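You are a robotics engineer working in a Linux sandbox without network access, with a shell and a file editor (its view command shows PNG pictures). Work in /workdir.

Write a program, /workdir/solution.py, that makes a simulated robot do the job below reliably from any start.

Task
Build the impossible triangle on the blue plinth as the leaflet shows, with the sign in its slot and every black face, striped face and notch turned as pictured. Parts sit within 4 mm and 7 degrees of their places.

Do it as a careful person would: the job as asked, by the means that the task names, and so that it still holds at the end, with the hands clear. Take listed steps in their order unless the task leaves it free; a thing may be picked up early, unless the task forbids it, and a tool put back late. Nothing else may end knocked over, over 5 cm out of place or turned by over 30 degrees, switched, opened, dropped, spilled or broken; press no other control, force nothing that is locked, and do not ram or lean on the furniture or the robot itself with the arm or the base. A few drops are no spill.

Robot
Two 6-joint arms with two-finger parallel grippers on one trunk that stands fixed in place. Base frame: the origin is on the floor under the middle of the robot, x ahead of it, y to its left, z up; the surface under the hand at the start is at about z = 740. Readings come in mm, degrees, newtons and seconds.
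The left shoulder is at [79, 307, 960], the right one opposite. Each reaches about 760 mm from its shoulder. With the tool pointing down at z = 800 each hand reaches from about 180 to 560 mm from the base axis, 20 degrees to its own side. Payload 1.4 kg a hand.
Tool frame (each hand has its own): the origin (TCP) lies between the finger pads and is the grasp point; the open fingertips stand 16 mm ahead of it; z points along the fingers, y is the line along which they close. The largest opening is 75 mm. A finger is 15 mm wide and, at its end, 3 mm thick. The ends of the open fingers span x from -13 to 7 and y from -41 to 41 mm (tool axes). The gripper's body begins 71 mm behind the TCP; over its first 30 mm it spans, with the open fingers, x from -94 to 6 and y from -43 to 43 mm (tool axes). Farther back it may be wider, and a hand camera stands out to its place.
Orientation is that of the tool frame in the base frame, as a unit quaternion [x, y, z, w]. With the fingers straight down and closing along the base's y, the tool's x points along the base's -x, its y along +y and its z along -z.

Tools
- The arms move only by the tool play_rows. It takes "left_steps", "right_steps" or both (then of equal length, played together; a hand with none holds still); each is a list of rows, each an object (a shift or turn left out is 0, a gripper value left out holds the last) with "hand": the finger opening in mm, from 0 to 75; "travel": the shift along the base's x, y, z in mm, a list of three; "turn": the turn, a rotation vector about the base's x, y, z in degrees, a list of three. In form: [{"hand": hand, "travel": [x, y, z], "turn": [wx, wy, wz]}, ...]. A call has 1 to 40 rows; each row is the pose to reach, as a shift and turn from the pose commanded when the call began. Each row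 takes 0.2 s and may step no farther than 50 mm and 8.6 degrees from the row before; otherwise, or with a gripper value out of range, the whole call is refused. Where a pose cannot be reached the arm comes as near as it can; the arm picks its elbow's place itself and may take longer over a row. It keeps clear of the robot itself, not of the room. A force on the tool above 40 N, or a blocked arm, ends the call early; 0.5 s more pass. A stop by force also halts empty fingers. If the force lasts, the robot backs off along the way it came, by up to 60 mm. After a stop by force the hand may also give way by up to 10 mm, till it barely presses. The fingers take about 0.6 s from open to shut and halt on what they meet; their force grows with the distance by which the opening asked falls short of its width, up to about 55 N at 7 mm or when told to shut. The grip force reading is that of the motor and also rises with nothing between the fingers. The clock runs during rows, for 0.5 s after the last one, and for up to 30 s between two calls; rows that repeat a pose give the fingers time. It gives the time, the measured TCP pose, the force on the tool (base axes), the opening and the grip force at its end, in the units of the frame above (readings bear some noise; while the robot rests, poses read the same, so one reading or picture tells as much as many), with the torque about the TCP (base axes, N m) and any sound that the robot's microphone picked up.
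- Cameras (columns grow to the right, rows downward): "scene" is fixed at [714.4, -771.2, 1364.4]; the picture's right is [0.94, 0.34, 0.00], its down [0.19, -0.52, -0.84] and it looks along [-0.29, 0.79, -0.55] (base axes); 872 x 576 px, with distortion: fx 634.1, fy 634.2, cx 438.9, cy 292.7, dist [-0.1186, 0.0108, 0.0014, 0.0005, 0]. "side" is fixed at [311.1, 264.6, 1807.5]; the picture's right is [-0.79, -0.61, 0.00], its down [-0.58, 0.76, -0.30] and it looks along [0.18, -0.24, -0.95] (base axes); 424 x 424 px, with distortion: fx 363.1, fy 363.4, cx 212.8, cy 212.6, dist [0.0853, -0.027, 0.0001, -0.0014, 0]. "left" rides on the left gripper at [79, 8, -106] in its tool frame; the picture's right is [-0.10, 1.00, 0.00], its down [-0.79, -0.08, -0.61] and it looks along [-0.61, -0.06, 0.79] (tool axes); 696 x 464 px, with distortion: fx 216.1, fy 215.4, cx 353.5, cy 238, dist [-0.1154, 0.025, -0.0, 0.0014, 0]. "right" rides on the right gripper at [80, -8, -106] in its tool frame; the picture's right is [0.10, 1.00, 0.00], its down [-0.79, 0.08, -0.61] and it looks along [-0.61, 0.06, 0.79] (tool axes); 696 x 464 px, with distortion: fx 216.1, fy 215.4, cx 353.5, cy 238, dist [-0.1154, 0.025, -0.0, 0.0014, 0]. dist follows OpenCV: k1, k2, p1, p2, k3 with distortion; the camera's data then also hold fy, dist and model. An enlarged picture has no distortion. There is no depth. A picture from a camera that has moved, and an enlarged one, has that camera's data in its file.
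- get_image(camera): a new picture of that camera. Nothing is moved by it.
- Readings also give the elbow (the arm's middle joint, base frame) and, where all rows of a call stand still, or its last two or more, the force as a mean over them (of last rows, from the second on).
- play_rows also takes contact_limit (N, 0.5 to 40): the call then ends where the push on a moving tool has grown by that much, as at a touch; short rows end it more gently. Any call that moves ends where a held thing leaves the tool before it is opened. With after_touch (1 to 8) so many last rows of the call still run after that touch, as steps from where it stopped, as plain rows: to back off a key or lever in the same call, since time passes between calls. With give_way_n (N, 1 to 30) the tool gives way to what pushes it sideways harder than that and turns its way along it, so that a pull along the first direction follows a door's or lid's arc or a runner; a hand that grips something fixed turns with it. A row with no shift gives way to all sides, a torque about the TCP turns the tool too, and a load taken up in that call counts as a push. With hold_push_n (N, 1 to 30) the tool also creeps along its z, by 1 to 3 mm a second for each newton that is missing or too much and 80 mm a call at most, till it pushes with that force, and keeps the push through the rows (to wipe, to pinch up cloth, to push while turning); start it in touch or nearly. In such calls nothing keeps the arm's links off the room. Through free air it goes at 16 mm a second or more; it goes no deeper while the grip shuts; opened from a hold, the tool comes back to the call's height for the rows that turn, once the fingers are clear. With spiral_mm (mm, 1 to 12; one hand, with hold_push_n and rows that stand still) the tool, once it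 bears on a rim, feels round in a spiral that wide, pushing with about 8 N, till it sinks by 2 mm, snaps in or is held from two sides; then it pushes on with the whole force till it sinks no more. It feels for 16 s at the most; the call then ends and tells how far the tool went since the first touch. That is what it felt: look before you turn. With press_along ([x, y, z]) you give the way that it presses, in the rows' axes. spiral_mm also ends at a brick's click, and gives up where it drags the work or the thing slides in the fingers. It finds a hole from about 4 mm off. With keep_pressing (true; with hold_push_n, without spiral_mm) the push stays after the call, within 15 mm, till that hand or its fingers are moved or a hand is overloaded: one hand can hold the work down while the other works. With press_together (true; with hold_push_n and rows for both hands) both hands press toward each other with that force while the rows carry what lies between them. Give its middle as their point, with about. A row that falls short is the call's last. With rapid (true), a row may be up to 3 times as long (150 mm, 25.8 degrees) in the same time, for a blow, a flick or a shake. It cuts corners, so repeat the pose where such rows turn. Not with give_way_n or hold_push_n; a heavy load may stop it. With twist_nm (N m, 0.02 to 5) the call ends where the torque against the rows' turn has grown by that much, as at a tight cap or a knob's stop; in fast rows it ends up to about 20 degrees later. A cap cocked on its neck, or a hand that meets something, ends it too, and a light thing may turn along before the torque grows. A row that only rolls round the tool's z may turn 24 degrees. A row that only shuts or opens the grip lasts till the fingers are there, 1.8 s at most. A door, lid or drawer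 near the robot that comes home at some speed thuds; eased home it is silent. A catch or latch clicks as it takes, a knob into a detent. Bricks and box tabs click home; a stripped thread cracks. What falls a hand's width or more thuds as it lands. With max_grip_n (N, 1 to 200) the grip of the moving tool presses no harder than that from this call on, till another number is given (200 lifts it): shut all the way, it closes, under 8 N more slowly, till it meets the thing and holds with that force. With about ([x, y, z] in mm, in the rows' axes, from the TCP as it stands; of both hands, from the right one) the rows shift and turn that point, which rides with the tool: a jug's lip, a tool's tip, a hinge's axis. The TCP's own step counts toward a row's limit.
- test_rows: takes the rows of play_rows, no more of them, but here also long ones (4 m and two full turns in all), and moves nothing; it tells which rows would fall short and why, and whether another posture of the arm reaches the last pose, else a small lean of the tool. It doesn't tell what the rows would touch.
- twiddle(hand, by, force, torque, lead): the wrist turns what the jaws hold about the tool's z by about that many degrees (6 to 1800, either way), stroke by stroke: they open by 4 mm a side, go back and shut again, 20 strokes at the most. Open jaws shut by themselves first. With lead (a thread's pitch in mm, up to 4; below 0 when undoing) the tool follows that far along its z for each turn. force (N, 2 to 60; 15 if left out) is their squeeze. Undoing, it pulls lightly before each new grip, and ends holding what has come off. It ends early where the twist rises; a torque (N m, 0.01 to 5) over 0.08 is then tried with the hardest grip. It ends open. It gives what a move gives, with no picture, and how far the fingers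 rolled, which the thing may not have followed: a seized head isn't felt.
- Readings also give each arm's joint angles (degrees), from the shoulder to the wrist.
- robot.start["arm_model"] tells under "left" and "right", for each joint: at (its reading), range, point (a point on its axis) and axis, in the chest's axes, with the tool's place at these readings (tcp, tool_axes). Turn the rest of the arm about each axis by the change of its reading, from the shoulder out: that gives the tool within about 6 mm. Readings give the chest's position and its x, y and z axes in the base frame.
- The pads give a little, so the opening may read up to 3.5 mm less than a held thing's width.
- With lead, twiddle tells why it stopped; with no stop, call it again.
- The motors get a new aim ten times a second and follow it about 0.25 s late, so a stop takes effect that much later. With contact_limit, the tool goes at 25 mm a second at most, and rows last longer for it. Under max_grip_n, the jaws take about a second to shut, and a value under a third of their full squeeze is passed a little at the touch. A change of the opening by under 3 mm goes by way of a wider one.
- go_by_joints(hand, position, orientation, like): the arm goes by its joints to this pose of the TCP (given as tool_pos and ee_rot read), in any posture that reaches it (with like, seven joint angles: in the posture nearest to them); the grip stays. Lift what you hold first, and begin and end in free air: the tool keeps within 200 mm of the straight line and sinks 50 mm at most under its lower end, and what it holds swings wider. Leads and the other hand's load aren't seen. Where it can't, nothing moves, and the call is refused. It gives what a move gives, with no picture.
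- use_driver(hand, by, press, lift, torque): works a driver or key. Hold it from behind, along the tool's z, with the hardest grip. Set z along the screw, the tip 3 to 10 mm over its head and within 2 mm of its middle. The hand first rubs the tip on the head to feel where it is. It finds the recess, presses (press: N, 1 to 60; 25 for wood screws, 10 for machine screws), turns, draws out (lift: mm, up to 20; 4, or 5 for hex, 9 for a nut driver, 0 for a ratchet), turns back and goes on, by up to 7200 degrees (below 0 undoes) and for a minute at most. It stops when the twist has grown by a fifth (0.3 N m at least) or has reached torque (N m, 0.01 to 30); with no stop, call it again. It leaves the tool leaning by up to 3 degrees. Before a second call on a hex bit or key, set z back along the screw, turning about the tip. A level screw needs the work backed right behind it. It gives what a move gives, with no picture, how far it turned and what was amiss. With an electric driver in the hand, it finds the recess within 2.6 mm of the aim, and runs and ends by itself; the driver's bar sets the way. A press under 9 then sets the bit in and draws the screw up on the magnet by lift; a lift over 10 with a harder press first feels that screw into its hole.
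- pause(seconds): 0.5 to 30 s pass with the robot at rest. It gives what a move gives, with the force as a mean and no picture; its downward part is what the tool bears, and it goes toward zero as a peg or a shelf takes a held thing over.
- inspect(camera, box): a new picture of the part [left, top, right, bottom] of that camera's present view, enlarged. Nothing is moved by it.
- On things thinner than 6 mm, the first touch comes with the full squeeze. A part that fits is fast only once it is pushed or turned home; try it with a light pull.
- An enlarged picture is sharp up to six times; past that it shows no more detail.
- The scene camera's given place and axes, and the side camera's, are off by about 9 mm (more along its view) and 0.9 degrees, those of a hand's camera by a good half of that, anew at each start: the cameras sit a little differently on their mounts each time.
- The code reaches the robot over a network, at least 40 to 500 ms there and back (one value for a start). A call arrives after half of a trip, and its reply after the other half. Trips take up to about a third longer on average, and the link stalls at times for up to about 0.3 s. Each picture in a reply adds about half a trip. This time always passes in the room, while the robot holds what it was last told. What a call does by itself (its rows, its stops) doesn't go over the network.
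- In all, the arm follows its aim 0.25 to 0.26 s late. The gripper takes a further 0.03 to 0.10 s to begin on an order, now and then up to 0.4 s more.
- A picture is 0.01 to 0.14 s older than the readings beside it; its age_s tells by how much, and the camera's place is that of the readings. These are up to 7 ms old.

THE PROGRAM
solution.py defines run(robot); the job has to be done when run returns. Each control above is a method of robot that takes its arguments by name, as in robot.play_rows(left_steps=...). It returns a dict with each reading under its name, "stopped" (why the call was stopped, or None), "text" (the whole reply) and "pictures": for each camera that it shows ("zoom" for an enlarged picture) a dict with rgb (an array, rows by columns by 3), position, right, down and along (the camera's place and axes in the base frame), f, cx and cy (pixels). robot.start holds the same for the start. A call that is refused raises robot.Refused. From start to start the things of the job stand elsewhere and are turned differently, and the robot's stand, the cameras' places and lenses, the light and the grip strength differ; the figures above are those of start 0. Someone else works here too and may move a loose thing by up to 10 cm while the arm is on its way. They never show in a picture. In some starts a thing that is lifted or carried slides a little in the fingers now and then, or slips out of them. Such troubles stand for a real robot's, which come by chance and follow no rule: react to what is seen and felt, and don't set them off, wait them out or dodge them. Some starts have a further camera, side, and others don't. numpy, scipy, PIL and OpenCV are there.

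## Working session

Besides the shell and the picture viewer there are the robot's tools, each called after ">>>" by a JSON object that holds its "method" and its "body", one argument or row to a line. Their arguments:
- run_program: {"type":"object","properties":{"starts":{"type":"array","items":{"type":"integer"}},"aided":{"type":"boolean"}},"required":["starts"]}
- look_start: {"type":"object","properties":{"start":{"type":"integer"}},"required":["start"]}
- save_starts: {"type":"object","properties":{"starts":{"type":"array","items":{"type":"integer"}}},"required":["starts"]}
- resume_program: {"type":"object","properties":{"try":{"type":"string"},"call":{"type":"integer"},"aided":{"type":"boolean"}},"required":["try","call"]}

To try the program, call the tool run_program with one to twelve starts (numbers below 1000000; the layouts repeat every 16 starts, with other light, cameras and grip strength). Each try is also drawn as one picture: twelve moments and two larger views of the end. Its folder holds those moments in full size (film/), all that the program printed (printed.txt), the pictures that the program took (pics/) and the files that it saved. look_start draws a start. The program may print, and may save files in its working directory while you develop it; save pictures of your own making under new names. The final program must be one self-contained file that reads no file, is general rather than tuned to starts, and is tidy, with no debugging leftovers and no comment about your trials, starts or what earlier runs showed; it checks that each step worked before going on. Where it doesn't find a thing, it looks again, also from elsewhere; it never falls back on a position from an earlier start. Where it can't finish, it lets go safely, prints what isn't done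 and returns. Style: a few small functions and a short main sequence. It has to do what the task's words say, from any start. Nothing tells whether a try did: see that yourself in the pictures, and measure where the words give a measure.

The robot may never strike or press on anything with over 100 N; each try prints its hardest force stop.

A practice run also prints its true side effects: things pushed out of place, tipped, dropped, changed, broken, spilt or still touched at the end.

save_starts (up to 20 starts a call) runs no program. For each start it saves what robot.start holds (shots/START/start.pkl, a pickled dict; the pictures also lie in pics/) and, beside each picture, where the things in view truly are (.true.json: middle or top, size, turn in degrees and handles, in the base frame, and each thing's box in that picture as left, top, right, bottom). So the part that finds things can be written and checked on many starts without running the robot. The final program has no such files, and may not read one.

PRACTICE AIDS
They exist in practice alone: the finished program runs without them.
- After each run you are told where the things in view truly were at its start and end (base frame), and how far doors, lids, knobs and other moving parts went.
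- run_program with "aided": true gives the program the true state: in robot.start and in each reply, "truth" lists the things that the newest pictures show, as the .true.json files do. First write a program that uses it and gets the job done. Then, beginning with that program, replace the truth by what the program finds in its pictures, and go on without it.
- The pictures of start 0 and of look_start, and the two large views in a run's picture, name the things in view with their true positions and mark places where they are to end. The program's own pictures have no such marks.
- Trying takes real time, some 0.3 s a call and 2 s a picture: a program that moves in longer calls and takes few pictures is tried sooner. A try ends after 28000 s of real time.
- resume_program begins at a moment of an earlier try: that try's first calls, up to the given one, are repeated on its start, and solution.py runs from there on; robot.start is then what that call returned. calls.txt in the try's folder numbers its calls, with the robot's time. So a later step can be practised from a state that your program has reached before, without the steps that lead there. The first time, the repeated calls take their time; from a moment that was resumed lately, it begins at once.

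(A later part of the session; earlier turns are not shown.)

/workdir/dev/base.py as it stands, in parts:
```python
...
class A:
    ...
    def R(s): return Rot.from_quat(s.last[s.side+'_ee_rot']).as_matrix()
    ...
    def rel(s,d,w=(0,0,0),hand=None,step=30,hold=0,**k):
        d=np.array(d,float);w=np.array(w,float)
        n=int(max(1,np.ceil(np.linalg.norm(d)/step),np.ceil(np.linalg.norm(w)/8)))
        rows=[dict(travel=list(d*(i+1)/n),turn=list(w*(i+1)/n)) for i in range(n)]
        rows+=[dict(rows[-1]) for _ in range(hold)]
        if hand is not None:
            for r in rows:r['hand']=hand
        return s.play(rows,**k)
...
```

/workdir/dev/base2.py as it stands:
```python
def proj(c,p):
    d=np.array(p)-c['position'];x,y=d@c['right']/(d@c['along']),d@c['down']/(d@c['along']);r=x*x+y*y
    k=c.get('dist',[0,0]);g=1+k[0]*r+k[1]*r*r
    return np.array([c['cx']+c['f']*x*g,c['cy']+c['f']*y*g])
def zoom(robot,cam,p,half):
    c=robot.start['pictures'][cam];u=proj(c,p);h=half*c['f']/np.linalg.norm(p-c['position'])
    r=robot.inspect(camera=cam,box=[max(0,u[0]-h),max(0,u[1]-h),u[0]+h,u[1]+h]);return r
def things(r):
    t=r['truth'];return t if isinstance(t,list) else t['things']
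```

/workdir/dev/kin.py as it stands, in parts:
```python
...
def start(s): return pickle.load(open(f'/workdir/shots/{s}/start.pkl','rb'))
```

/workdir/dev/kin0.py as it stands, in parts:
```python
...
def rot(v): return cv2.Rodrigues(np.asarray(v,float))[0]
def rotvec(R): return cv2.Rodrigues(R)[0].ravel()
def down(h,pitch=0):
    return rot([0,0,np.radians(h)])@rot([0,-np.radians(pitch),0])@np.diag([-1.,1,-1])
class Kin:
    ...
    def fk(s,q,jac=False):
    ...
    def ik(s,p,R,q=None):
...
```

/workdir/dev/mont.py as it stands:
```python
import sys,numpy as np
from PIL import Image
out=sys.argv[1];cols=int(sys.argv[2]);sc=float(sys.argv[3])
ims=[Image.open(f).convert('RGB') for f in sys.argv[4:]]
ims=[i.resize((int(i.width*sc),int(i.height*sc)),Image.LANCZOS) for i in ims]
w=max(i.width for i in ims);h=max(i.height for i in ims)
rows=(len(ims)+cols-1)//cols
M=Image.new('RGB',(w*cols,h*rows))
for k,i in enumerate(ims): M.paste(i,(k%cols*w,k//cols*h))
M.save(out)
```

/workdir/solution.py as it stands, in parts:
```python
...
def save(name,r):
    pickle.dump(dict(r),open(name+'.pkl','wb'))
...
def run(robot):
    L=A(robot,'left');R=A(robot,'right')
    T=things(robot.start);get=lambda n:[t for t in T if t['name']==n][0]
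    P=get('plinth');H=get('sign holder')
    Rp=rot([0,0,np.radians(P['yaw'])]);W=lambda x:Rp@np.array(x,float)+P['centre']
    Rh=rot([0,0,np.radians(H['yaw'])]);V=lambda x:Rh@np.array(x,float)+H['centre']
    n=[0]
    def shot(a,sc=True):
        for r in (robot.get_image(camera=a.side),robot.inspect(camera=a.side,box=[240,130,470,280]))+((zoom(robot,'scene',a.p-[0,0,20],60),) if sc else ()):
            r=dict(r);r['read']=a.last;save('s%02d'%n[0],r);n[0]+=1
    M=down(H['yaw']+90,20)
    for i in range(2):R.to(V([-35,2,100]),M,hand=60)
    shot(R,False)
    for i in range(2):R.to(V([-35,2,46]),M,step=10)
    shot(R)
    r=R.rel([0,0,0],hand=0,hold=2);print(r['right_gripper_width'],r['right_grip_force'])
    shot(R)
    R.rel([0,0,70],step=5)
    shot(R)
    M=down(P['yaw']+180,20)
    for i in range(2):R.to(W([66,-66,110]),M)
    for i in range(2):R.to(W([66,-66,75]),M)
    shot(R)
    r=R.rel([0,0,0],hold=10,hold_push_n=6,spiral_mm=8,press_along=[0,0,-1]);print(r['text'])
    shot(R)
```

```bash
cd /workdir && ls runs/006_start0/pics/*.png | grep -v 000_ | tr '\n' ' '; python3 dev/mont.py view/a.png 3 0.75 $(ls runs/006_start0/pics/*.png | grep -v 000_ | tail -12)
```

```text
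runs/006_start0/pics/003_right.png runs/006_start0/pics/004_zoom.png runs/006_start0/pics/008_right.png runs/006_start0/pics/009_zoom.png runs/006_start0/pics/010_zoom.png runs/006_start0/pics/012_right.png runs/006_start0/pics/014_zoom.png runs/006_start0/pics/015_zoom.png runs/006_start0/pics/018_right.png runs/006_start0/pics/019_zoom.png runs/006_start0/pics/020_zoom.png runs/006_start0/pics/026_right.png runs/006_start0/pics/027_zoom.png runs/006_start0/pics/028_zoom.png runs/006_start0/pics/031_right.png runs/006_start0/pics/032_zoom.png runs/006_start0/pics/033_zoom.png 
```

View /workdir/view/a.png

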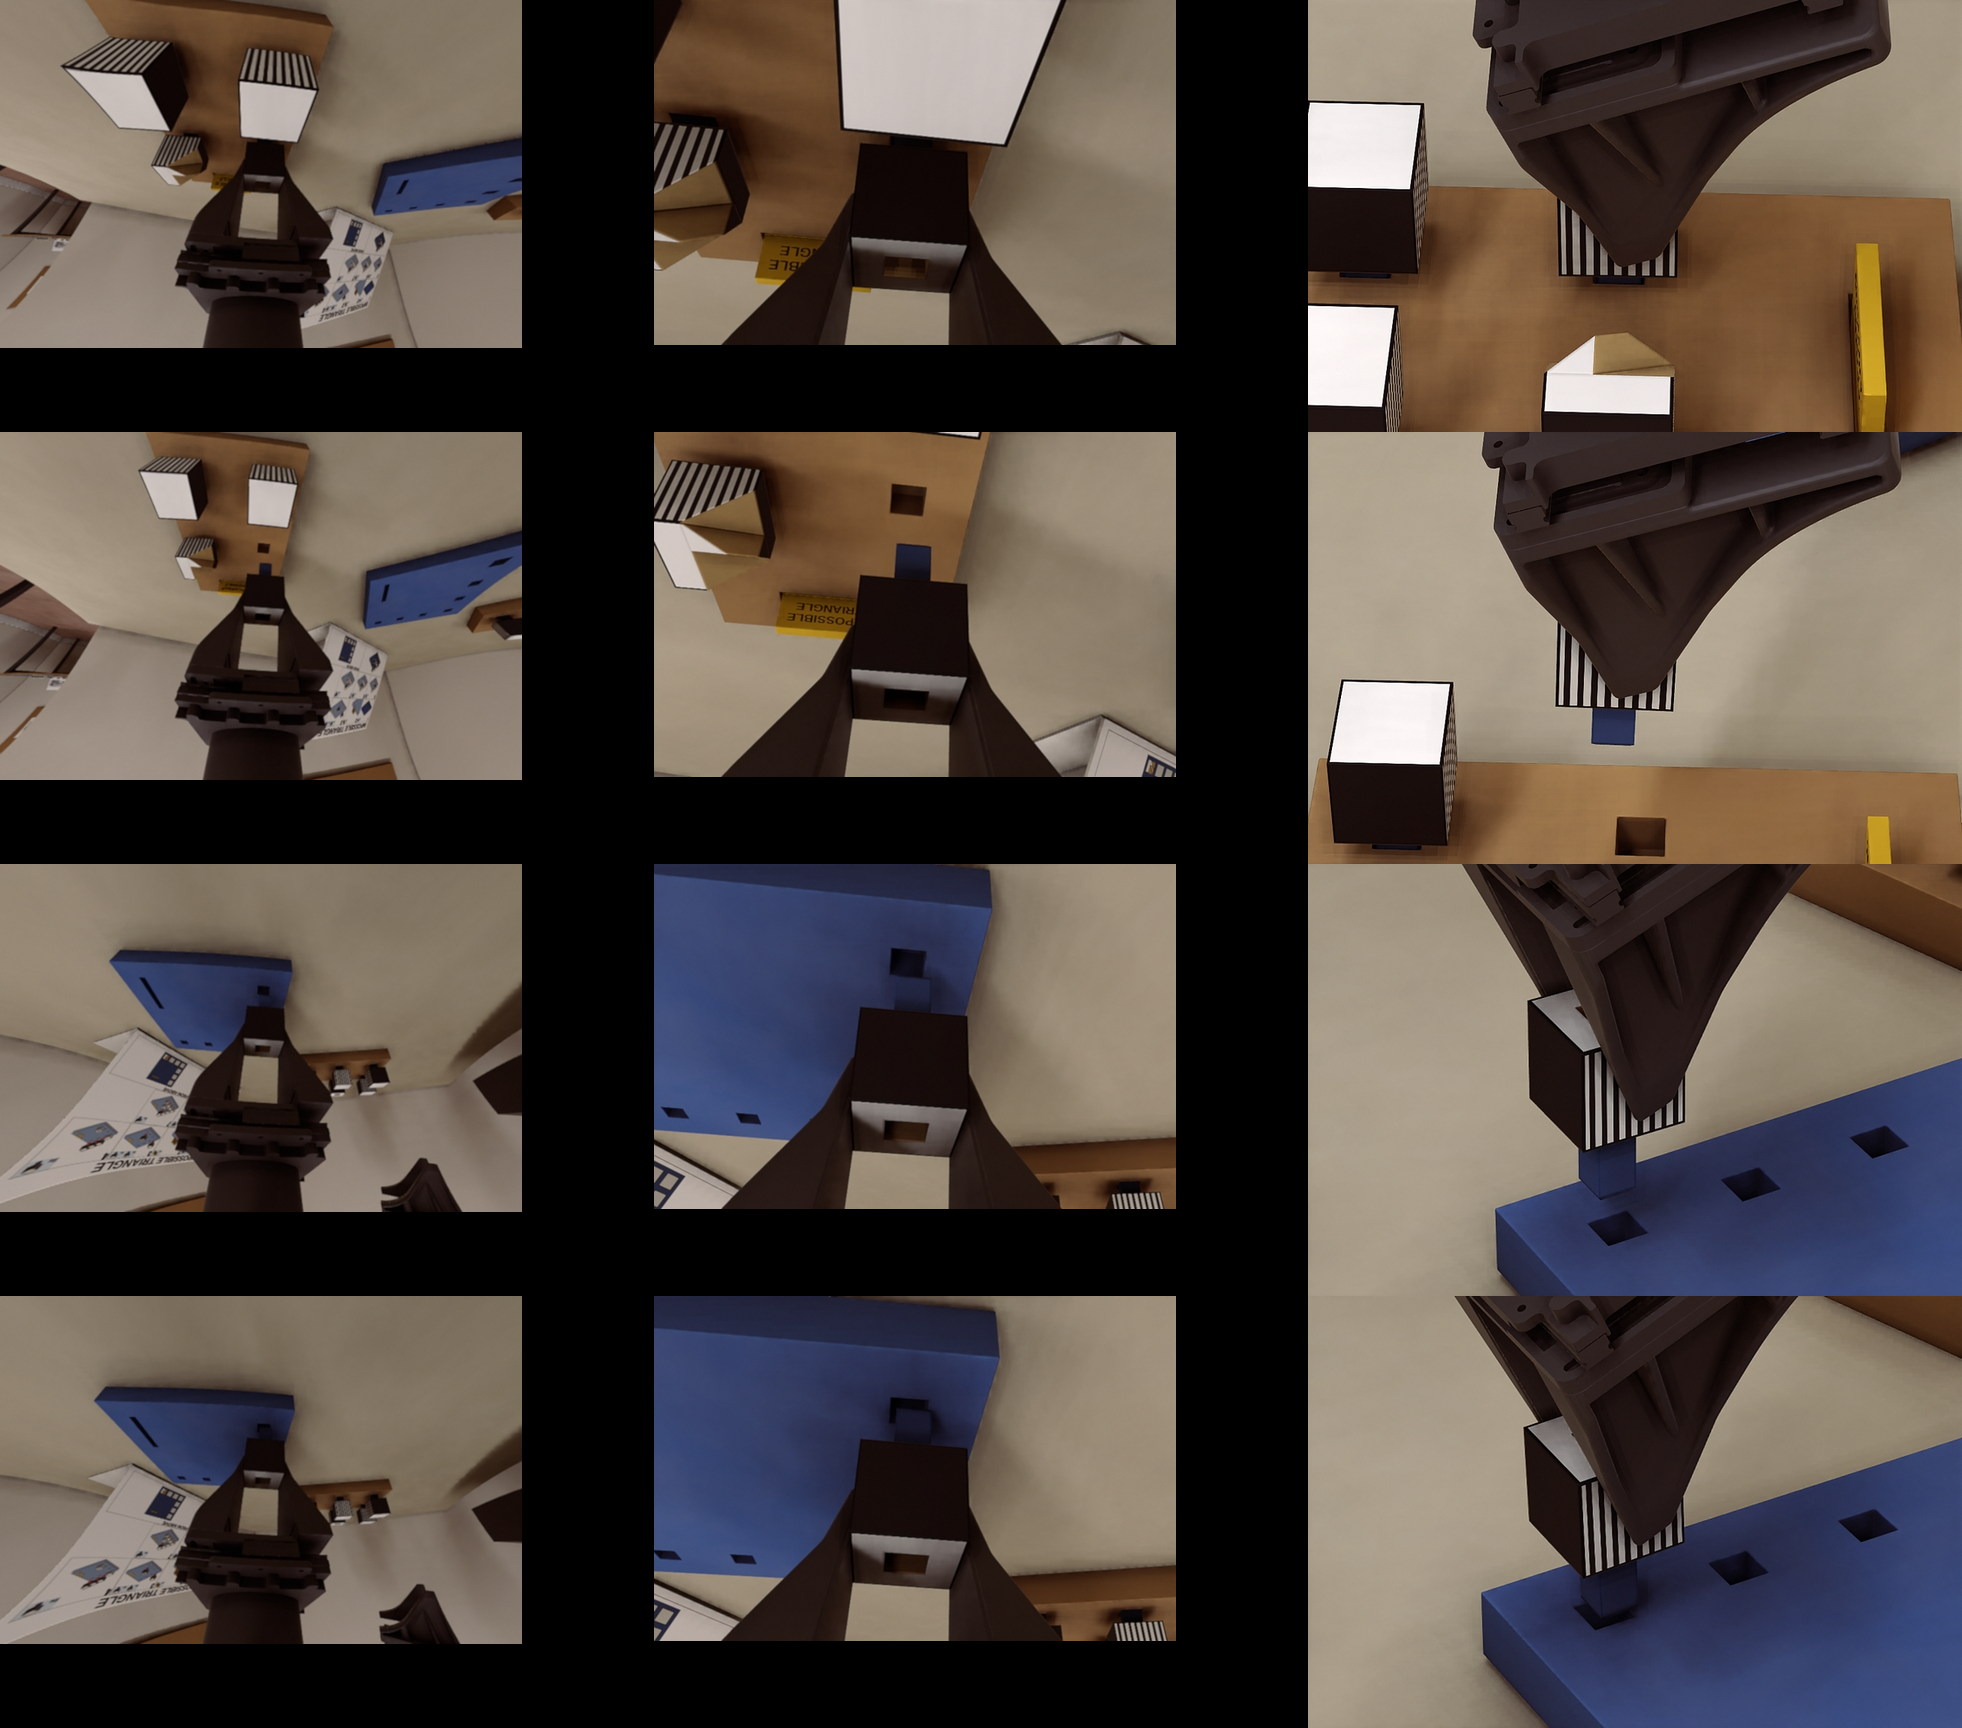

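```bash
cd /workdir && cat > dev/grip.py <<'E'
import pickle,numpy as np,cv2
from scipy.spatial.transform import Rotation as Rot
out=[]
for n,ax,off,rng in (('gy32',0,-5,(-110,120)),('gx32',1,0,(-60,60))):
    r=pickle.load(open(f'runs/005_start0/{n}.pkl','rb'));c=r['pictures']['zoom'];rd=r['read']
    p=np.array(rd['right_tool_pos']);R=Rot.from_quat(rd['right_ee_rot']).as_matrix();print(rd['right_gripper_width'])
    S=5;a,z=np.meshgrid(np.arange(rng[0],rng[1],1/S),np.arange(-145,30,1/S))
    P=np.zeros(a.shape+(3,));P[...,ax]=a;P[...,1-ax]=off;P[...,2]=z
    d=P@R.T+p-c['position'];w=d@c['along']
    im=cv2.remap(c['rgb'],(c['cx']+c['f']*(d@c['right'])/w).astype('f4'),(c['cy']+c['f']*(d@c['down'])/w).astype('f4'),1)
    im=(255*(im/255)**.6).astype('u1')
    for v in range(rng[0],rng[1],10):
        x=(v-rng[0])*S;im[::3,x]=(0,255,0);cv2.putText(im,str(v),(x+1,12),0,.4,(255,255,0),1)
    for v in range(-140,30,10):
        y=(v+145)*S;im[y,::3]=(0,255,0);cv2.putText(im,str(v),(1,y-2),0,.4,(255,255,0),1)
    out.append(im)
cv2.imwrite('view/a.png',np.hstack(out)[...,::-1])
E
python3 dev/grip.py
```

```text
31.7
31.7
```

View /workdir/view/a.png

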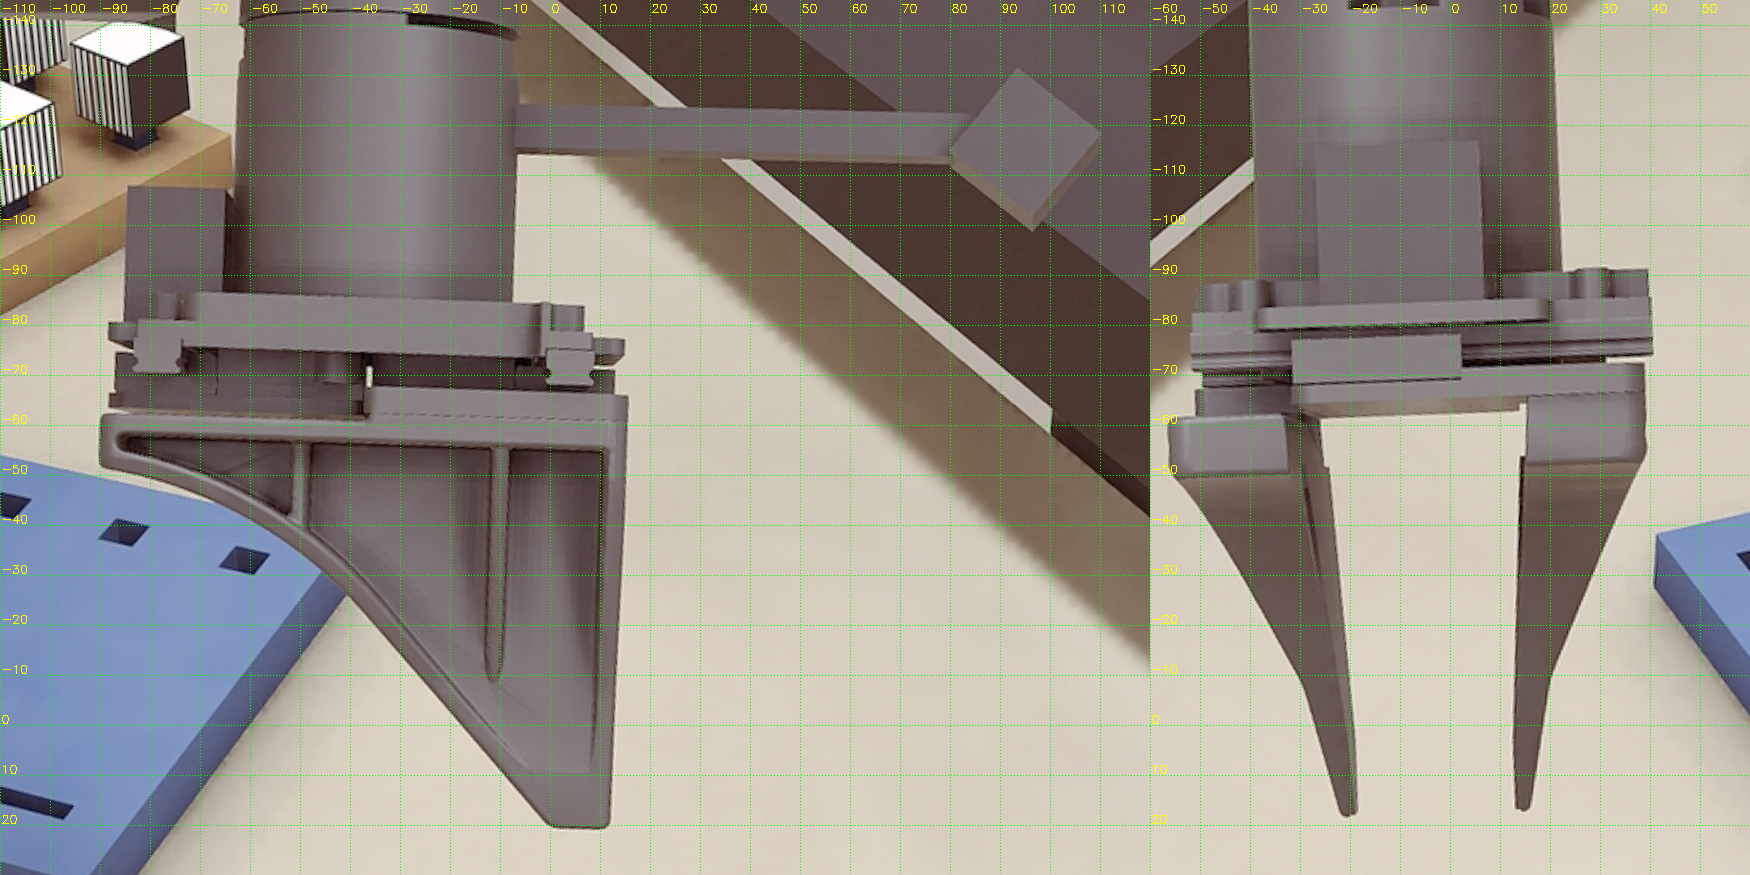

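```bash
cd /workdir && cat > dev/meas.py <<'E'
import numpy as np,cv2,json
from PIL import Image
def load(p):
    c=json.load(open(p+'.json'));c['rgb']=np.array(Image.open(p+'.png').convert('RGB'));return c
def refine(img,quad,ch=1,r=4):
    g=img[...,ch].astype('f4');q=np.array(quad,float)
    for it in range(3):
        L=[]
        for a,b in zip(q,np.roll(q,-1,0)):
            d=(b-a)/np.linalg.norm(b-a);n=np.array([-d[1],d[0]]);P=a+np.linspace(.1,.9,40)[:,None]*(b-a);s=np.arange(-r,r+.01,.25)
            U=(P[:,None]+s[None,:,None]*n).astype('f4');v=cv2.remap(g,U[...,0],U[...,1],cv2.INTER_CUBIC);gr=np.abs(np.gradient(v,axis=1))**3
            o=(gr*s).sum(1)/gr.sum(1);vx,vy,x,y=cv2.fitLine((P+o[:,None]*n).astype('f4'),cv2.DIST_HUBER,0,.01,.01).ravel();L.append(np.cross([x,y,1],[x+vx,y+vy,1]))
        q=np.array([np.cross(L[i-1],L[i]) for i in range(4)]);q=q[:,:2]/q[:,2:];r=2
    return q
c=load('runs/003_start4/pics/009_zoom')
q=refine(c['rgb'],[(110,71),(648,25),(772,461),(176,520)],2)
S=8;H=cv2.getPerspectiveTransform(q.astype('f4'),np.float32([(0,0),(184,0),(184,184),(0,184)])*S)
top=cv2.warpPerspective(c['rgb'],H,(184*S,184*S),flags=cv2.INTER_CUBIC)
for x,y,a,b in [(-66,-66,7,7),(-66,-22,7,7),(-66,22,7,7),(-66,66,7,7),(-22,-66,7,7),(22,-66,7,7),(66,-66,7,7),(44,66,26,3.7)]:
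    r=refine(top,[((y+92+j*b)*S,(x+92+i*a)*S) for i,j in((-1,-1),(-1,1),(1,1),(1,-1))],2,24)/S-92
    print(np.round(r.mean(0)[::-1],2),np.round([(r[2:,1]-r[:2,1]).mean(),(r[1:3,0].mean()-r[[0,3],0].mean())],2))
def rect(c,q,n=480,m=40):
    H=cv2.getPerspectiveTransform(np.float32(q),np.float32([(m,m),(n+m,m),(n+m,n+m),(m,n+m)]));return cv2.warpPerspective(c['rgb'],H,(n+2*m,n+2*m),flags=cv2.INTER_CUBIC)
c=load('runs/006_start0/pics/020_zoom')
a=cv2.resize(c['rgb'][240:440,310:510],None,fx=4,fy=4,interpolation=cv2.INTER_CUBIC)
c=load('runs/004_start4/pics/007_zoom')
b=cv2.resize(c['rgb'][50:210,180:340],None,fx=5,fy=5,interpolation=cv2.INTER_CUBIC)
cv2.imwrite('view/a.png',np.hstack([a,b])[...,::-1])
c=load('runs/006_start0/pics/020_zoom');v=c['rgb'][358:363,325:495,1].mean(0);print(np.round(v).astype(int))
print(np.round(c['rgb'][390:395,372:442,0].mean(0)).astype(int))
E
python3 dev/meas.py
```

```text
[-66.52 -66.07] [12.75 12.8 ]
[-66.46 -21.99] [12.74 12.83]
[-66.43  22.06] [12.75 12.79]
[-66.37  66.07] [12.69 12.76]
[-22.36 -66.07] [12.75 12.8 ]
[ 21.78 -66.07] [12.81 12.82]
[ 65.94 -66.06] [12.79 12.83]
[nan nan] [nan nan]
[160 161 159 167 170  50   0   1  13 152 207 179 182 178 208 117   0  20
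  15  15  15  18   1  31 155 199 179 181 182 182 182 180 192 186  36   0
  19  15  15  17   3  18 186 191 179 181 180 181 181 178 207 140   8   6
  19  15  15  15  22   0  95 221 175 180 180 180 178 174 188 191  42   0
  17  15  14  14  16   1  26 176 190 168 173 173 173 173 165 198 121   0
  15  13  12  12  14   8   1 104 176 151 153 152 152 152 151 156 167  41
   0  12  12  12  12  15   0  41 176 160 157 158 158 161 160 161 181 116
  11   4  15  13  13  17   0  47 176 174 165 168 168 170 171 173 193 133
   8   8  17  15  15  17  10   7 114 197 180 177 175 189 191  34   0   0
  52 182 171 166 169 169 169 170]
[170 171 171 170 174 183 107  29  33  42  45  44  44  45  44  44  44  43
  43  43  44  44  44  44  44  44  44  44  44  44  44  43  44  44  44  45
  45  45  44  44  45  45  44  44  44  45  45  44  44  44  44  44  44  44
  44  44  44  45  44  45  43  43  28  45 149 187 172 173 172 173]/workdir/dev/meas.py:12: RuntimeWarning: invalid value encountered in divide
  o=(gr*s).sum(1)/gr.sum(1);vx,vy,x,y=cv2.fitLine((P+o[:,None]*n).astype('f4'),cv2.DIST_HUBER,0,.01,.01).ravel();L.append(np.cross([x,y,1],[x+vx,y+vy,1]))
/workdir/dev/meas.py:13: RuntimeWarning: invalid value encountered in divide
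  q=np.array([np.cross(L[i-1],L[i]) for i in range(4)]);q=q[:,:2]/q[:,2:];r=2
```

View /workdir/view/a.png

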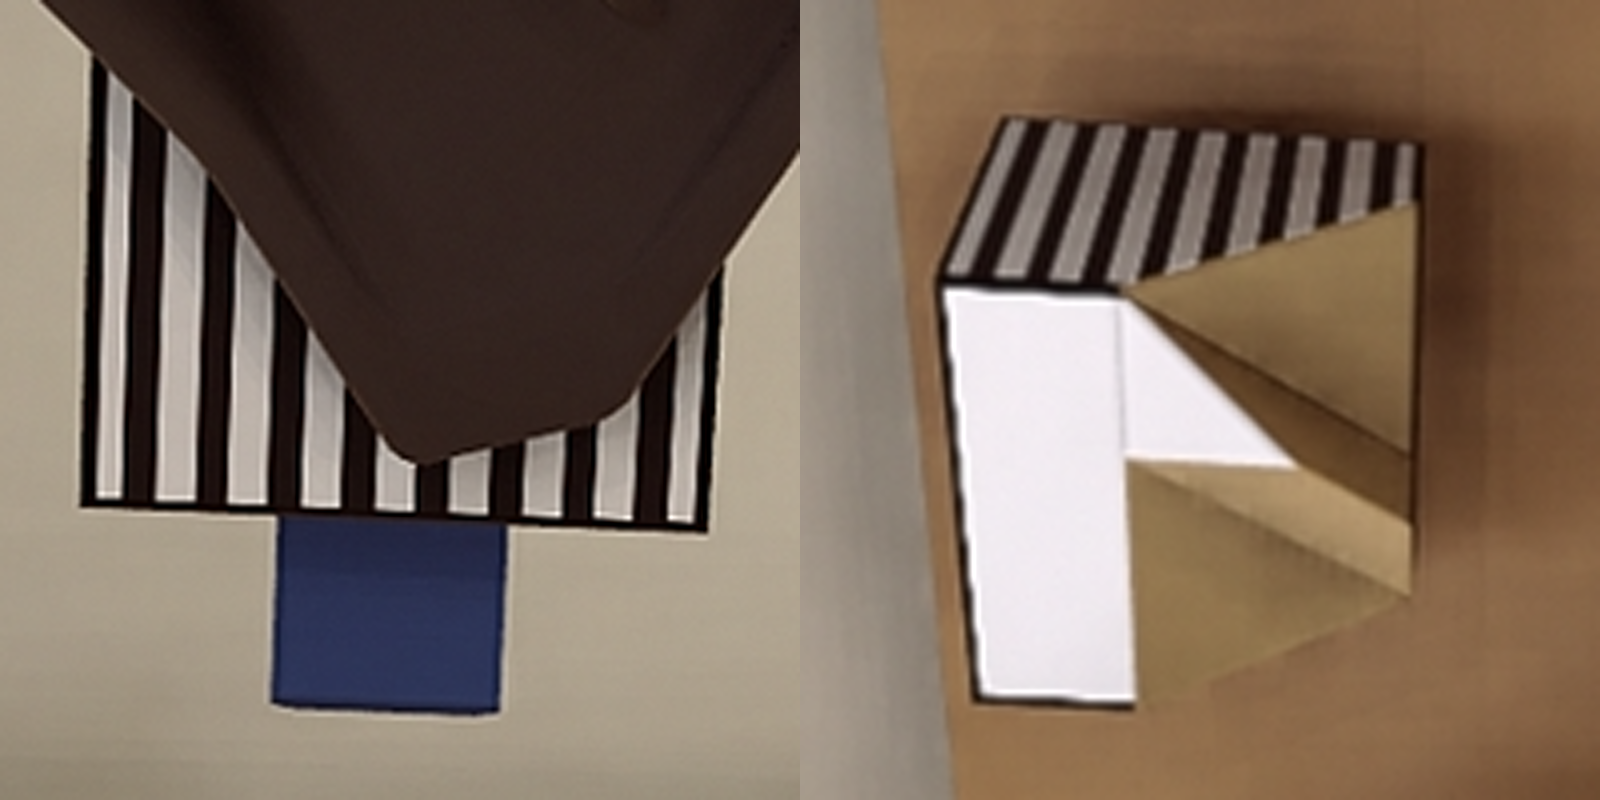

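```bash
cd /workdir && mkdir -p src && cat > src/10_geometry.py <<'E'
"""Builds the impossible triangle on the blue plinth. Lengths are in mm, angles in degrees."""
import itertools

import cv2
import numpy as np
from numpy.linalg import inv, norm
from scipy.spatial import ConvexHull
from scipy.spatial.transform import Rotation

X, Y, Z = np.eye(3)


# ---------------------------------------------------------------- poses and solids

def pose(position=(0, 0, 0), turn=(0, 0, 0)):
    """The 4 x 4 pose, or a stack of them, with this position and rotation vector."""
    position, turn = np.broadcast_arrays(np.asarray(position, float), np.asarray(turn, float))
    result = np.tile(np.eye(4), position.shape[:-1] + (1, 1))
    result[..., :3, :3] = Rotation.from_rotvec(np.radians(turn)).as_matrix()
    result[..., :3, 3] = position
    return result


def moved(frame, points):
    return points @ np.swapaxes(frame[..., :3, :3], -1, -2) + frame[..., None, :3, 3]


def gap(start, goal):
    """The shift and turn, in the outer axes, that lead from one pose to another."""
    turn = Rotation.from_matrix(goal[..., :3, :3] @ np.swapaxes(start[..., :3, :3], -1, -2))
    return np.concatenate([goal[..., :3, 3] - start[..., :3, 3], turn.as_rotvec(degrees=True)], -1)


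def nudged(frame, step):
    result = pose(turn=step[..., 3:]) @ frame
    result[..., :3, 3] = frame[..., :3, 3] + step[..., :3]
    return result


class Solid:
    """A convex body: its bounding planes and points along its edges."""

    def __init__(self, corners):
        hull = ConvexHull(corners)
        self.planes = np.unique(hull.equations.round(5), axis=0)
        self.corners = hull.points[hull.vertices]
        touching = np.abs(self.corners @ self.planes[:, :3].T + self.planes[:, 3]) < 0.01
        ends = [self.corners[[i, j]] for i, j in itertools.combinations(range(len(self.corners)), 2)
                if (touching[i] & touching[j]).sum() > 1]
        self.points = np.vstack([np.linspace(a, b, int(norm(b - a) / 8) + 2) for a, b in ends])

    def heights(self, points):
        return points @ self.planes[:, :3].T + self.planes[:, 3]

    def hides(self, eye, points, margin):
        near, far = self.heights(eye) - margin, self.heights(points) - margin
        crossing = near / np.where(near == far, 1e-9, near - far)
        enter = np.where(near > 0, crossing, 0).max(-1)
        leave = np.where(far > 0, crossing, 1).min(-1)
        return (enter < leave) & ~((near > 0) & (far > 0)).any(-1)


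def box_corners(centre, size):
    return np.array(list(itertools.product((-.5, .5), repeat=3))) * size + centre


E
cat >> dev/meas.py <<'E'
print(cv2.perspectiveTransform(np.float32([[(634,295),(655,294),(688,420),(666,422)]]),H)[0][:,::-1]/S-92)
for x,y,a,b in [(38.5,66,25.4,3.4)]:
    q=cv2.perspectiveTransform(np.float32([[(634,295),(655,294),(688,420),(666,422)]]),H)[0]
    r=refine(top,q,2,6)/S-92
    print(np.round(r.mean(0)[::-1],2),np.round([(r[2:,1]-r[:2,1]).mean(),(r[1:3,0].mean()-r[[0,3],0].mean())],2))
E
python3 dev/meas.py 2>/dev/null | tail -5
cat dev/kin0.py dev/base.py dev/base2.py > solution.py; cat >> solution.py <<'E'
def run(robot):
    R=A(robot,'right');K=Kin(robot.start,'right')
    T=things(robot.start);get=lambda n:[t for t in T if t['name']==n][0]
    P=get('plinth');Rp=rot([0,0,np.radians(P['yaw'])]);W=lambda x:Rp@np.array(x,float)+P['centre']
    cp,cR=R.p,R.R;log=[]
    def play(qs,tag):
        nonlocal cp,cR
        rows=[]
        for q in qs:
            p,M=K.fk(q);rows.append(dict(travel=list(p-cp),turn=list(np.degrees(rotvec(M@cR.T)))))
        r=R.play(rows);cp,cR=p,M
        log.append((tag,np.degrees(q),np.array(r['right_joint angles'])[[0,1,3,4,5,6]],p,R.p,r['right_force'],r['time']))
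    p,M=W([22,-66,80]),down(P['yaw']+180,25)
    R.rel(p-cp,np.degrees(rotvec(M@cR.T)));cp,cR=p,M
    q0=K.ik(p,M)[0]
    for j in range(6):
        for v in [1,2,3,2,1,0,-1,-2,-3,-2,-1,0]:
            play([q0+np.eye(6)[j]*np.radians(v*(.3 if j<3 else .6))],f'j{j}')
    rng=np.random.default_rng(0)
    for mode,n,per in (('a',16,1),('b',32,2),('c',39,1)):
        for i in range(8):
            q=q0+np.radians(rng.normal(0,.25,6))
            amp=np.radians([.8,.8,.8,1.2,1.2,1.2])
            play([q+amp*(1-k/n)*(-1)**(k//per) for k in range(n+1)],mode)
    pickle.dump(log,open('log.pkl','wb'))
E
```

```text
[[22.73851  63.189377]
 [23.11451  69.92842 ]
 [73.39555  69.608734]
 [73.355606 62.67311 ]]
[47.89 66.13] [50.95  6.89]
```

>>> {"method": "run_program", "body": {
  "starts": [0,5],
  "aided": true
}}

```text
start 0: the program ran to its end; ended at 251 s after 97 calls; force stops 0; side effects: none; picture: runs/007_start0/film.png
truly, at the start (base frame, mm): plinth middle [509.0, 24.0, 752.0], turned -131.0 degrees; plain cube middle [341.0, 303.0, 779.0], turned -113.0 degrees; socket cube middle [535.0, -272.0, 779.0], turned 18.0 degrees; plain cube middle [368.0, 367.0, 779.0], turned -23.0 degrees; plain cube middle [468.0, -294.0, 779.0], turned -72.0 degrees; plain cube middle [405.0, 275.0, 779.0], turned -23.0 degrees; plain cube middle [490.0, -360.0, 779.0], turned -72.0 degrees; plain cube middle [466.0, 249.0, 779.0], turned -113.0 degrees; socket cube middle [433.0, 339.0, 779.0], turned -113.0 degrees; notched cube middle [556.0, -339.0, 779.0], turned -72.0 degrees; title sign middle [610.0, -286.0, 768.0], turned -72.0 degrees; cube holder middle [417.0, 308.0, 752.0], turned -113.0 degrees; sign holder middle [544.0, -306.0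, 752.0], turned -72.0 degrees
truly, at the end (base frame, mm): plinth middle [509.0, 24.0, 752.0], turned -131.0 degrees; plain cube middle [341.0, 303.0, 779.0], turned -113.0 degrees; socket cube middle [535.0, -272.0, 779.0], turned 18.0 degrees; plain cube middle [368.0, 367.0, 779.0], turned -23.0 degrees; plain cube middle [468.0, -294.0, 779.0], turned -72.0 degrees; plain cube middle [405.0, 275.0, 779.0], turned -23.0 degrees; plain cube middle [490.0, -360.0, 779.0], turned -72.0 degrees; plain cube middle [466.0, 249.0, 779.0], turned -113.0 degrees; socket cube middle [433.0, 339.0, 779.0], turned -113.0 degrees; notched cube middle [556.0, -339.0, 779.0], turned -72.0 degrees; title sign middle [610.0, -286.0, 768.0], turned -72.0 degrees; cube holder middle [417.0, 308.0, 752.0], turned -113.0 degrees; sign holder middle [544.0, -306.0, 752.0], turned -72.0 degrees; leaflet middle [823.0, 142.0, 873.0], turned -105.0 degrees

start 5: the program ran to its end; ended at 233 s after 97 calls; force stops 0; side effects: none; picture: runs/007_start5/film.png
truly, at the start (base frame, mm): plinth middle [542.0, 1.0, 752.0], turned -128.0 degrees; plain cube middle [479.0, 301.0, 779.0], turned -98.0 degrees; socket cube middle [387.0, -259.0, 779.0], turned 20.0 degrees; plain cube middle [489.0, 370.0, 779.0], turned -8.0 degrees; plain cube middle [321.0, -283.0, 779.0], turned -70.0 degrees; plain cube middle [548.0, 291.0, 779.0], turned -8.0 degrees; plain cube middle [344.0, -348.0, 779.0], turned -70.0 degrees; plain cube middle [614.0, 281.0, 779.0], turned -98.0 degrees; socket cube middle [558.0, 360.0, 779.0], turned -98.0 degrees; notched cube middle [410.0, -325.0, 779.0], turned -70.0 degrees; title sign middle [462.0, -269.0, 768.0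], turned -70.0 degrees; sign holder middle [397.0, -293.0, 752.0], turned -70.0 degrees; cube holder middle [551.0, 326.0, 752.0], turned -98.0 degrees
truly, at the end (base frame, mm): plinth middle [542.0, 1.0, 752.0], turned -128.0 degrees; plain cube middle [479.0, 301.0, 779.0], turned -98.0 degrees; socket cube middle [387.0, -259.0, 779.0], turned 20.0 degrees; plain cube middle [489.0, 370.0, 779.0], turned -8.0 degrees; plain cube middle [321.0, -283.0, 779.0], turned -70.0 degrees; plain cube middle [548.0, 291.0, 779.0], turned -8.0 degrees; plain cube middle [344.0, -348.0, 779.0], turned -70.0 degrees; plain cube middle [614.0, 281.0, 779.0], turned -98.0 degrees; socket cube middle [558.0, 360.0, 779.0], turned -98.0 degrees; notched cube middle [410.0, -325.0, 779.0], turned -70.0 degrees; title sign middle [462.0, -269.0, 768.0], turned -70.0 degrees; cube holder middle [551.0, 326.0, 752.0], turned -98.0 degrees; sign holder middle [397.0, -293.0, 752.0], turned -70.0 degrees; leaflet middle [851.0, 70.0, 873.0], turned -77.0 degrees
```

```bash
cd /workdir; python3 -c "import matplotlib" ; cat > dev/sysid.py <<'E'
import pickle,numpy as np,sys
np.set_printoptions(precision=2,suppress=True,linewidth=200)
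for f in sys.argv[1:]:
    log=pickle.load(open(f,'rb'));print(f)
    for j in range(6):
        L=[l for l in log if l[0]==f'j{j}']
        if not L: continue
        q0=L[-1][1][j]
        print(j,np.array([l[2][j]-q0 for l in L]))
    for m in sorted({l[0] for l in log if l[0][0]!='j'}):
        L=[l for l in log if l[0]==m];e=np.array([l[2]-l[1] for l in L]);p=np.array([l[4]-l[3] for l in L])
        print(m,e.mean(0),e.std(0),p.mean(0),p.std(0),np.diff([l[-1] for l in L]).mean().round(1))
E
python3 dev/sysid.py runs/00[78]*/log.pkl
```

```text
runs/007_start0/log.pkl
0 [ 0.25  0.35  0.75  0.55  0.45  0.15 -0.05 -0.25 -0.55 -0.55 -0.25 -0.15]
1 [-0.51 -0.11 -0.01 -0.01 -0.01 -0.01 -0.01 -0.11 -0.11 -0.11 -0.11 -0.11]
2 [ 0.17  0.27  0.67  0.57  0.17  0.17 -0.23 -0.43 -0.93 -0.73 -0.33  0.07]
3 [ 0.37  0.77  2.07  1.77  1.27  0.37 -0.33 -0.63 -1.43 -1.33 -1.13 -0.03]
4 [ 0.48  0.98  1.68  1.38  1.08  0.58 -0.12 -0.92 -0.92 -0.92 -0.92 -0.22]
5 [ 0.21  0.91  1.11  1.21  0.91  0.11 -0.19 -0.99 -1.69 -1.49 -1.19 -0.39]
a [ 0.04  0.08  0.02  0.1   0.12 -0.03] [0.08 0.09 0.24 0.23 0.06 0.05] [-0.39 -0.36 -0.85] [0.54 0.77 1.06] 4.3
b [ 0.04  0.12  0.05  0.2   0.06 -0.03] [0.06 0.16 0.2  0.18 0.09 0.09] [-0.93 -0.71 -1.55] [0.53 0.62 1.97] 7.5
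c [-0.    0.1  -0.02  0.16  0.08 -0.02] [0.06 0.09 0.2  0.18 0.1  0.09] [-0.48 -0.39 -0.85] [0.51 0.52 0.97] 8.9
runs/007_start5/log.pkl
0 [ 0.03  0.23  0.63  0.53  0.33  0.13 -0.07 -0.37 -0.67 -0.57 -0.47 -0.27]
1 [-0.34 -0.34  0.16  0.16  0.16  0.06  0.06  0.06 -0.04  0.06  0.06  0.06]
2 [ 0.28  0.78  0.78  0.68  0.68  0.58 -0.22 -0.22 -0.72 -0.62  0.08 -0.02]
3 [ 0.11  1.01  1.91  1.21  1.01  0.61 -0.19 -0.59 -1.09 -1.39 -0.99  0.01]
4 [ 0.35  0.75  1.35  1.25  0.85  0.25 -0.35 -1.05 -1.55 -1.55 -0.95 -0.35]
5 [ 0.29  0.99  1.19  1.19  0.79  0.09 -0.21 -0.91 -1.61 -1.61 -1.01 -0.51]
a [ 0.04  0.01  0.1   0.05  0.1  -0.03] [0.05 0.11 0.16 0.17 0.06 0.11] [-0.72 -0.33 -0.64] [0.58 0.57 0.89] 4.1
b [-0.    0.09  0.11  0.14  0.   -0.09] [0.06 0.17 0.12 0.13 0.08 0.12] [-0.94 -0.66 -1.34] [0.44 0.35 1.34] 7.3
c [0.01 0.06 0.05 0.07 0.08 0.  ] [0.05 0.1  0.2  0.15 0.09 0.12] [-0.57 -0.39 -0.91] [0.43 0.23 0.81] 8.7Traceback (most recent call last):
  File "<string>", line 1, in <module>
    import matplotlib
ModuleNotFoundError: No module named 'matplotlib'
```

```bash
cd /workdir && ls -l --time-style=full-iso runs/007_start*/{solution.py,log.pkl,film.png} | cut -c25-; cat > dev/cams.py <<'E'
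import pickle,numpy as np,cv2
from PIL import Image
ims=[]
for s in range(16):
    st=pickle.load(open(f'shots/{s}/start.pkl','rb'))
    ims.append(cv2.resize(st['pictures']['right' if s%2 else 'left']['rgb'],None,fx=.6,fy=.6,interpolation=cv2.INTER_AREA))
    print(s,st['left_tool_pos'],st['right_tool_pos'],st['pictures']['left']['cx'],st['pictures']['right']['dist'])
Image.fromarray(np.vstack([np.hstack(ims[4*k:4*k+4]) for k in range(4)])).save('view/a.png')
E
python3 dev/cams.py
```

```text
 1112708 1970-01-01 00:00:00.000000000 +0000 runs/007_start0/film.png
   30071 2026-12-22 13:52:02.314473222 +0000 runs/007_start0/log.pkl
    4657 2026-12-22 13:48:28.306468581 +0000 runs/007_start0/solution.py
 1181767 1970-01-01 00:00:00.000000000 +0000 runs/007_start5/film.png
   30071 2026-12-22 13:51:43.757255138 +0000 runs/007_start5/log.pkl
    4657 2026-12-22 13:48:29.301425363 +0000 runs/007_start5/solution.py
0 [292.9, 412.8, 959.6] [361.4, -271.5, 963.2] 353.5 [-0.1154  0.025  -0.      0.0014  0.    ]
1 [285.2, 435.5, 961.7] [323.8, -224.7, 1007.0] 353.5 [-0.1154  0.025  -0.      0.0014  0.    ]
2 [294.1, 410.8, 961.4] [308.9, -245.3, 963.1] 353.5 [-0.1154  0.025  -0.      0.0014  0.    ]
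3 [270.7, 44.6, 964.0] [212.0, -513.8, 962.8] 353.5 [-0.1154  0.025  -0.      0.0014  0.    ]
4 [297.1, 404.6, 961.9] [213.5, -511.1, 962.8] 353.5 [-0.1154  0.025  -0.      0.0014  0.    ]
5 [297.5, 410.3, 963.0] [290.7, -266.5, 995.3] 353.5 [-0.1154  0.025  -0.      0.0014  0.    ]
6 [295.0, 412.8, 960.6] [321.8, -286.2, 963.3] 353.5 [-0.1154  0.025  -0.      0.0014  0.    ]
7 [321.0, 86.5, 964.5] [318.1, -231.9, 1017.0] 353.5 [-0.1154  0.025  -0.      0.0014  0.    ]
8 [287.6, 425.3, 962.3] [230.5, -497.5, 962.4] 353.5 [-0.1154  0.025  -0.      0.0014  0.    ]
9 [289.3, 420.3, 960.5] [311.6, -241.5, 963.3] 353.5 [-0.1154  0.025  -0.      0.0014  0.    ]
10 [277.8, 437.8, 1002.8] [242.9, -484.1, 961.7] 353.5 [-0.1154  0.025  -0.      0.0014  0.    ]
11 [289.7, 424.1, 962.2] [346.2, -187.5, 963.1] 353.5 [-0.1154  0.025  -0.      0.0014  0.    ]
12 [296.2, 403.5, 961.2] [368.4, -266.7, 963.2] 353.5 [-0.1154  0.025  -0.      0.0014  0.    ]
13 [284.7, 432.0, 1006.6] [238.3, -492.9, 962.3] 353.5 [-0.1154  0.025  -0.      0.0014  0.    ]
14 [296.7, 405.0, 962.4] [295.9, -261.2, 1011.6] 353.5 [-0.1154  0.025  -0.      0.0014  0.    ]
15 [284.0, 432.5, 961.4] [237.1, -493.0, 961.6] 353.5 [-0.1154  0.025  -0.      0.0014  0.    ]
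```

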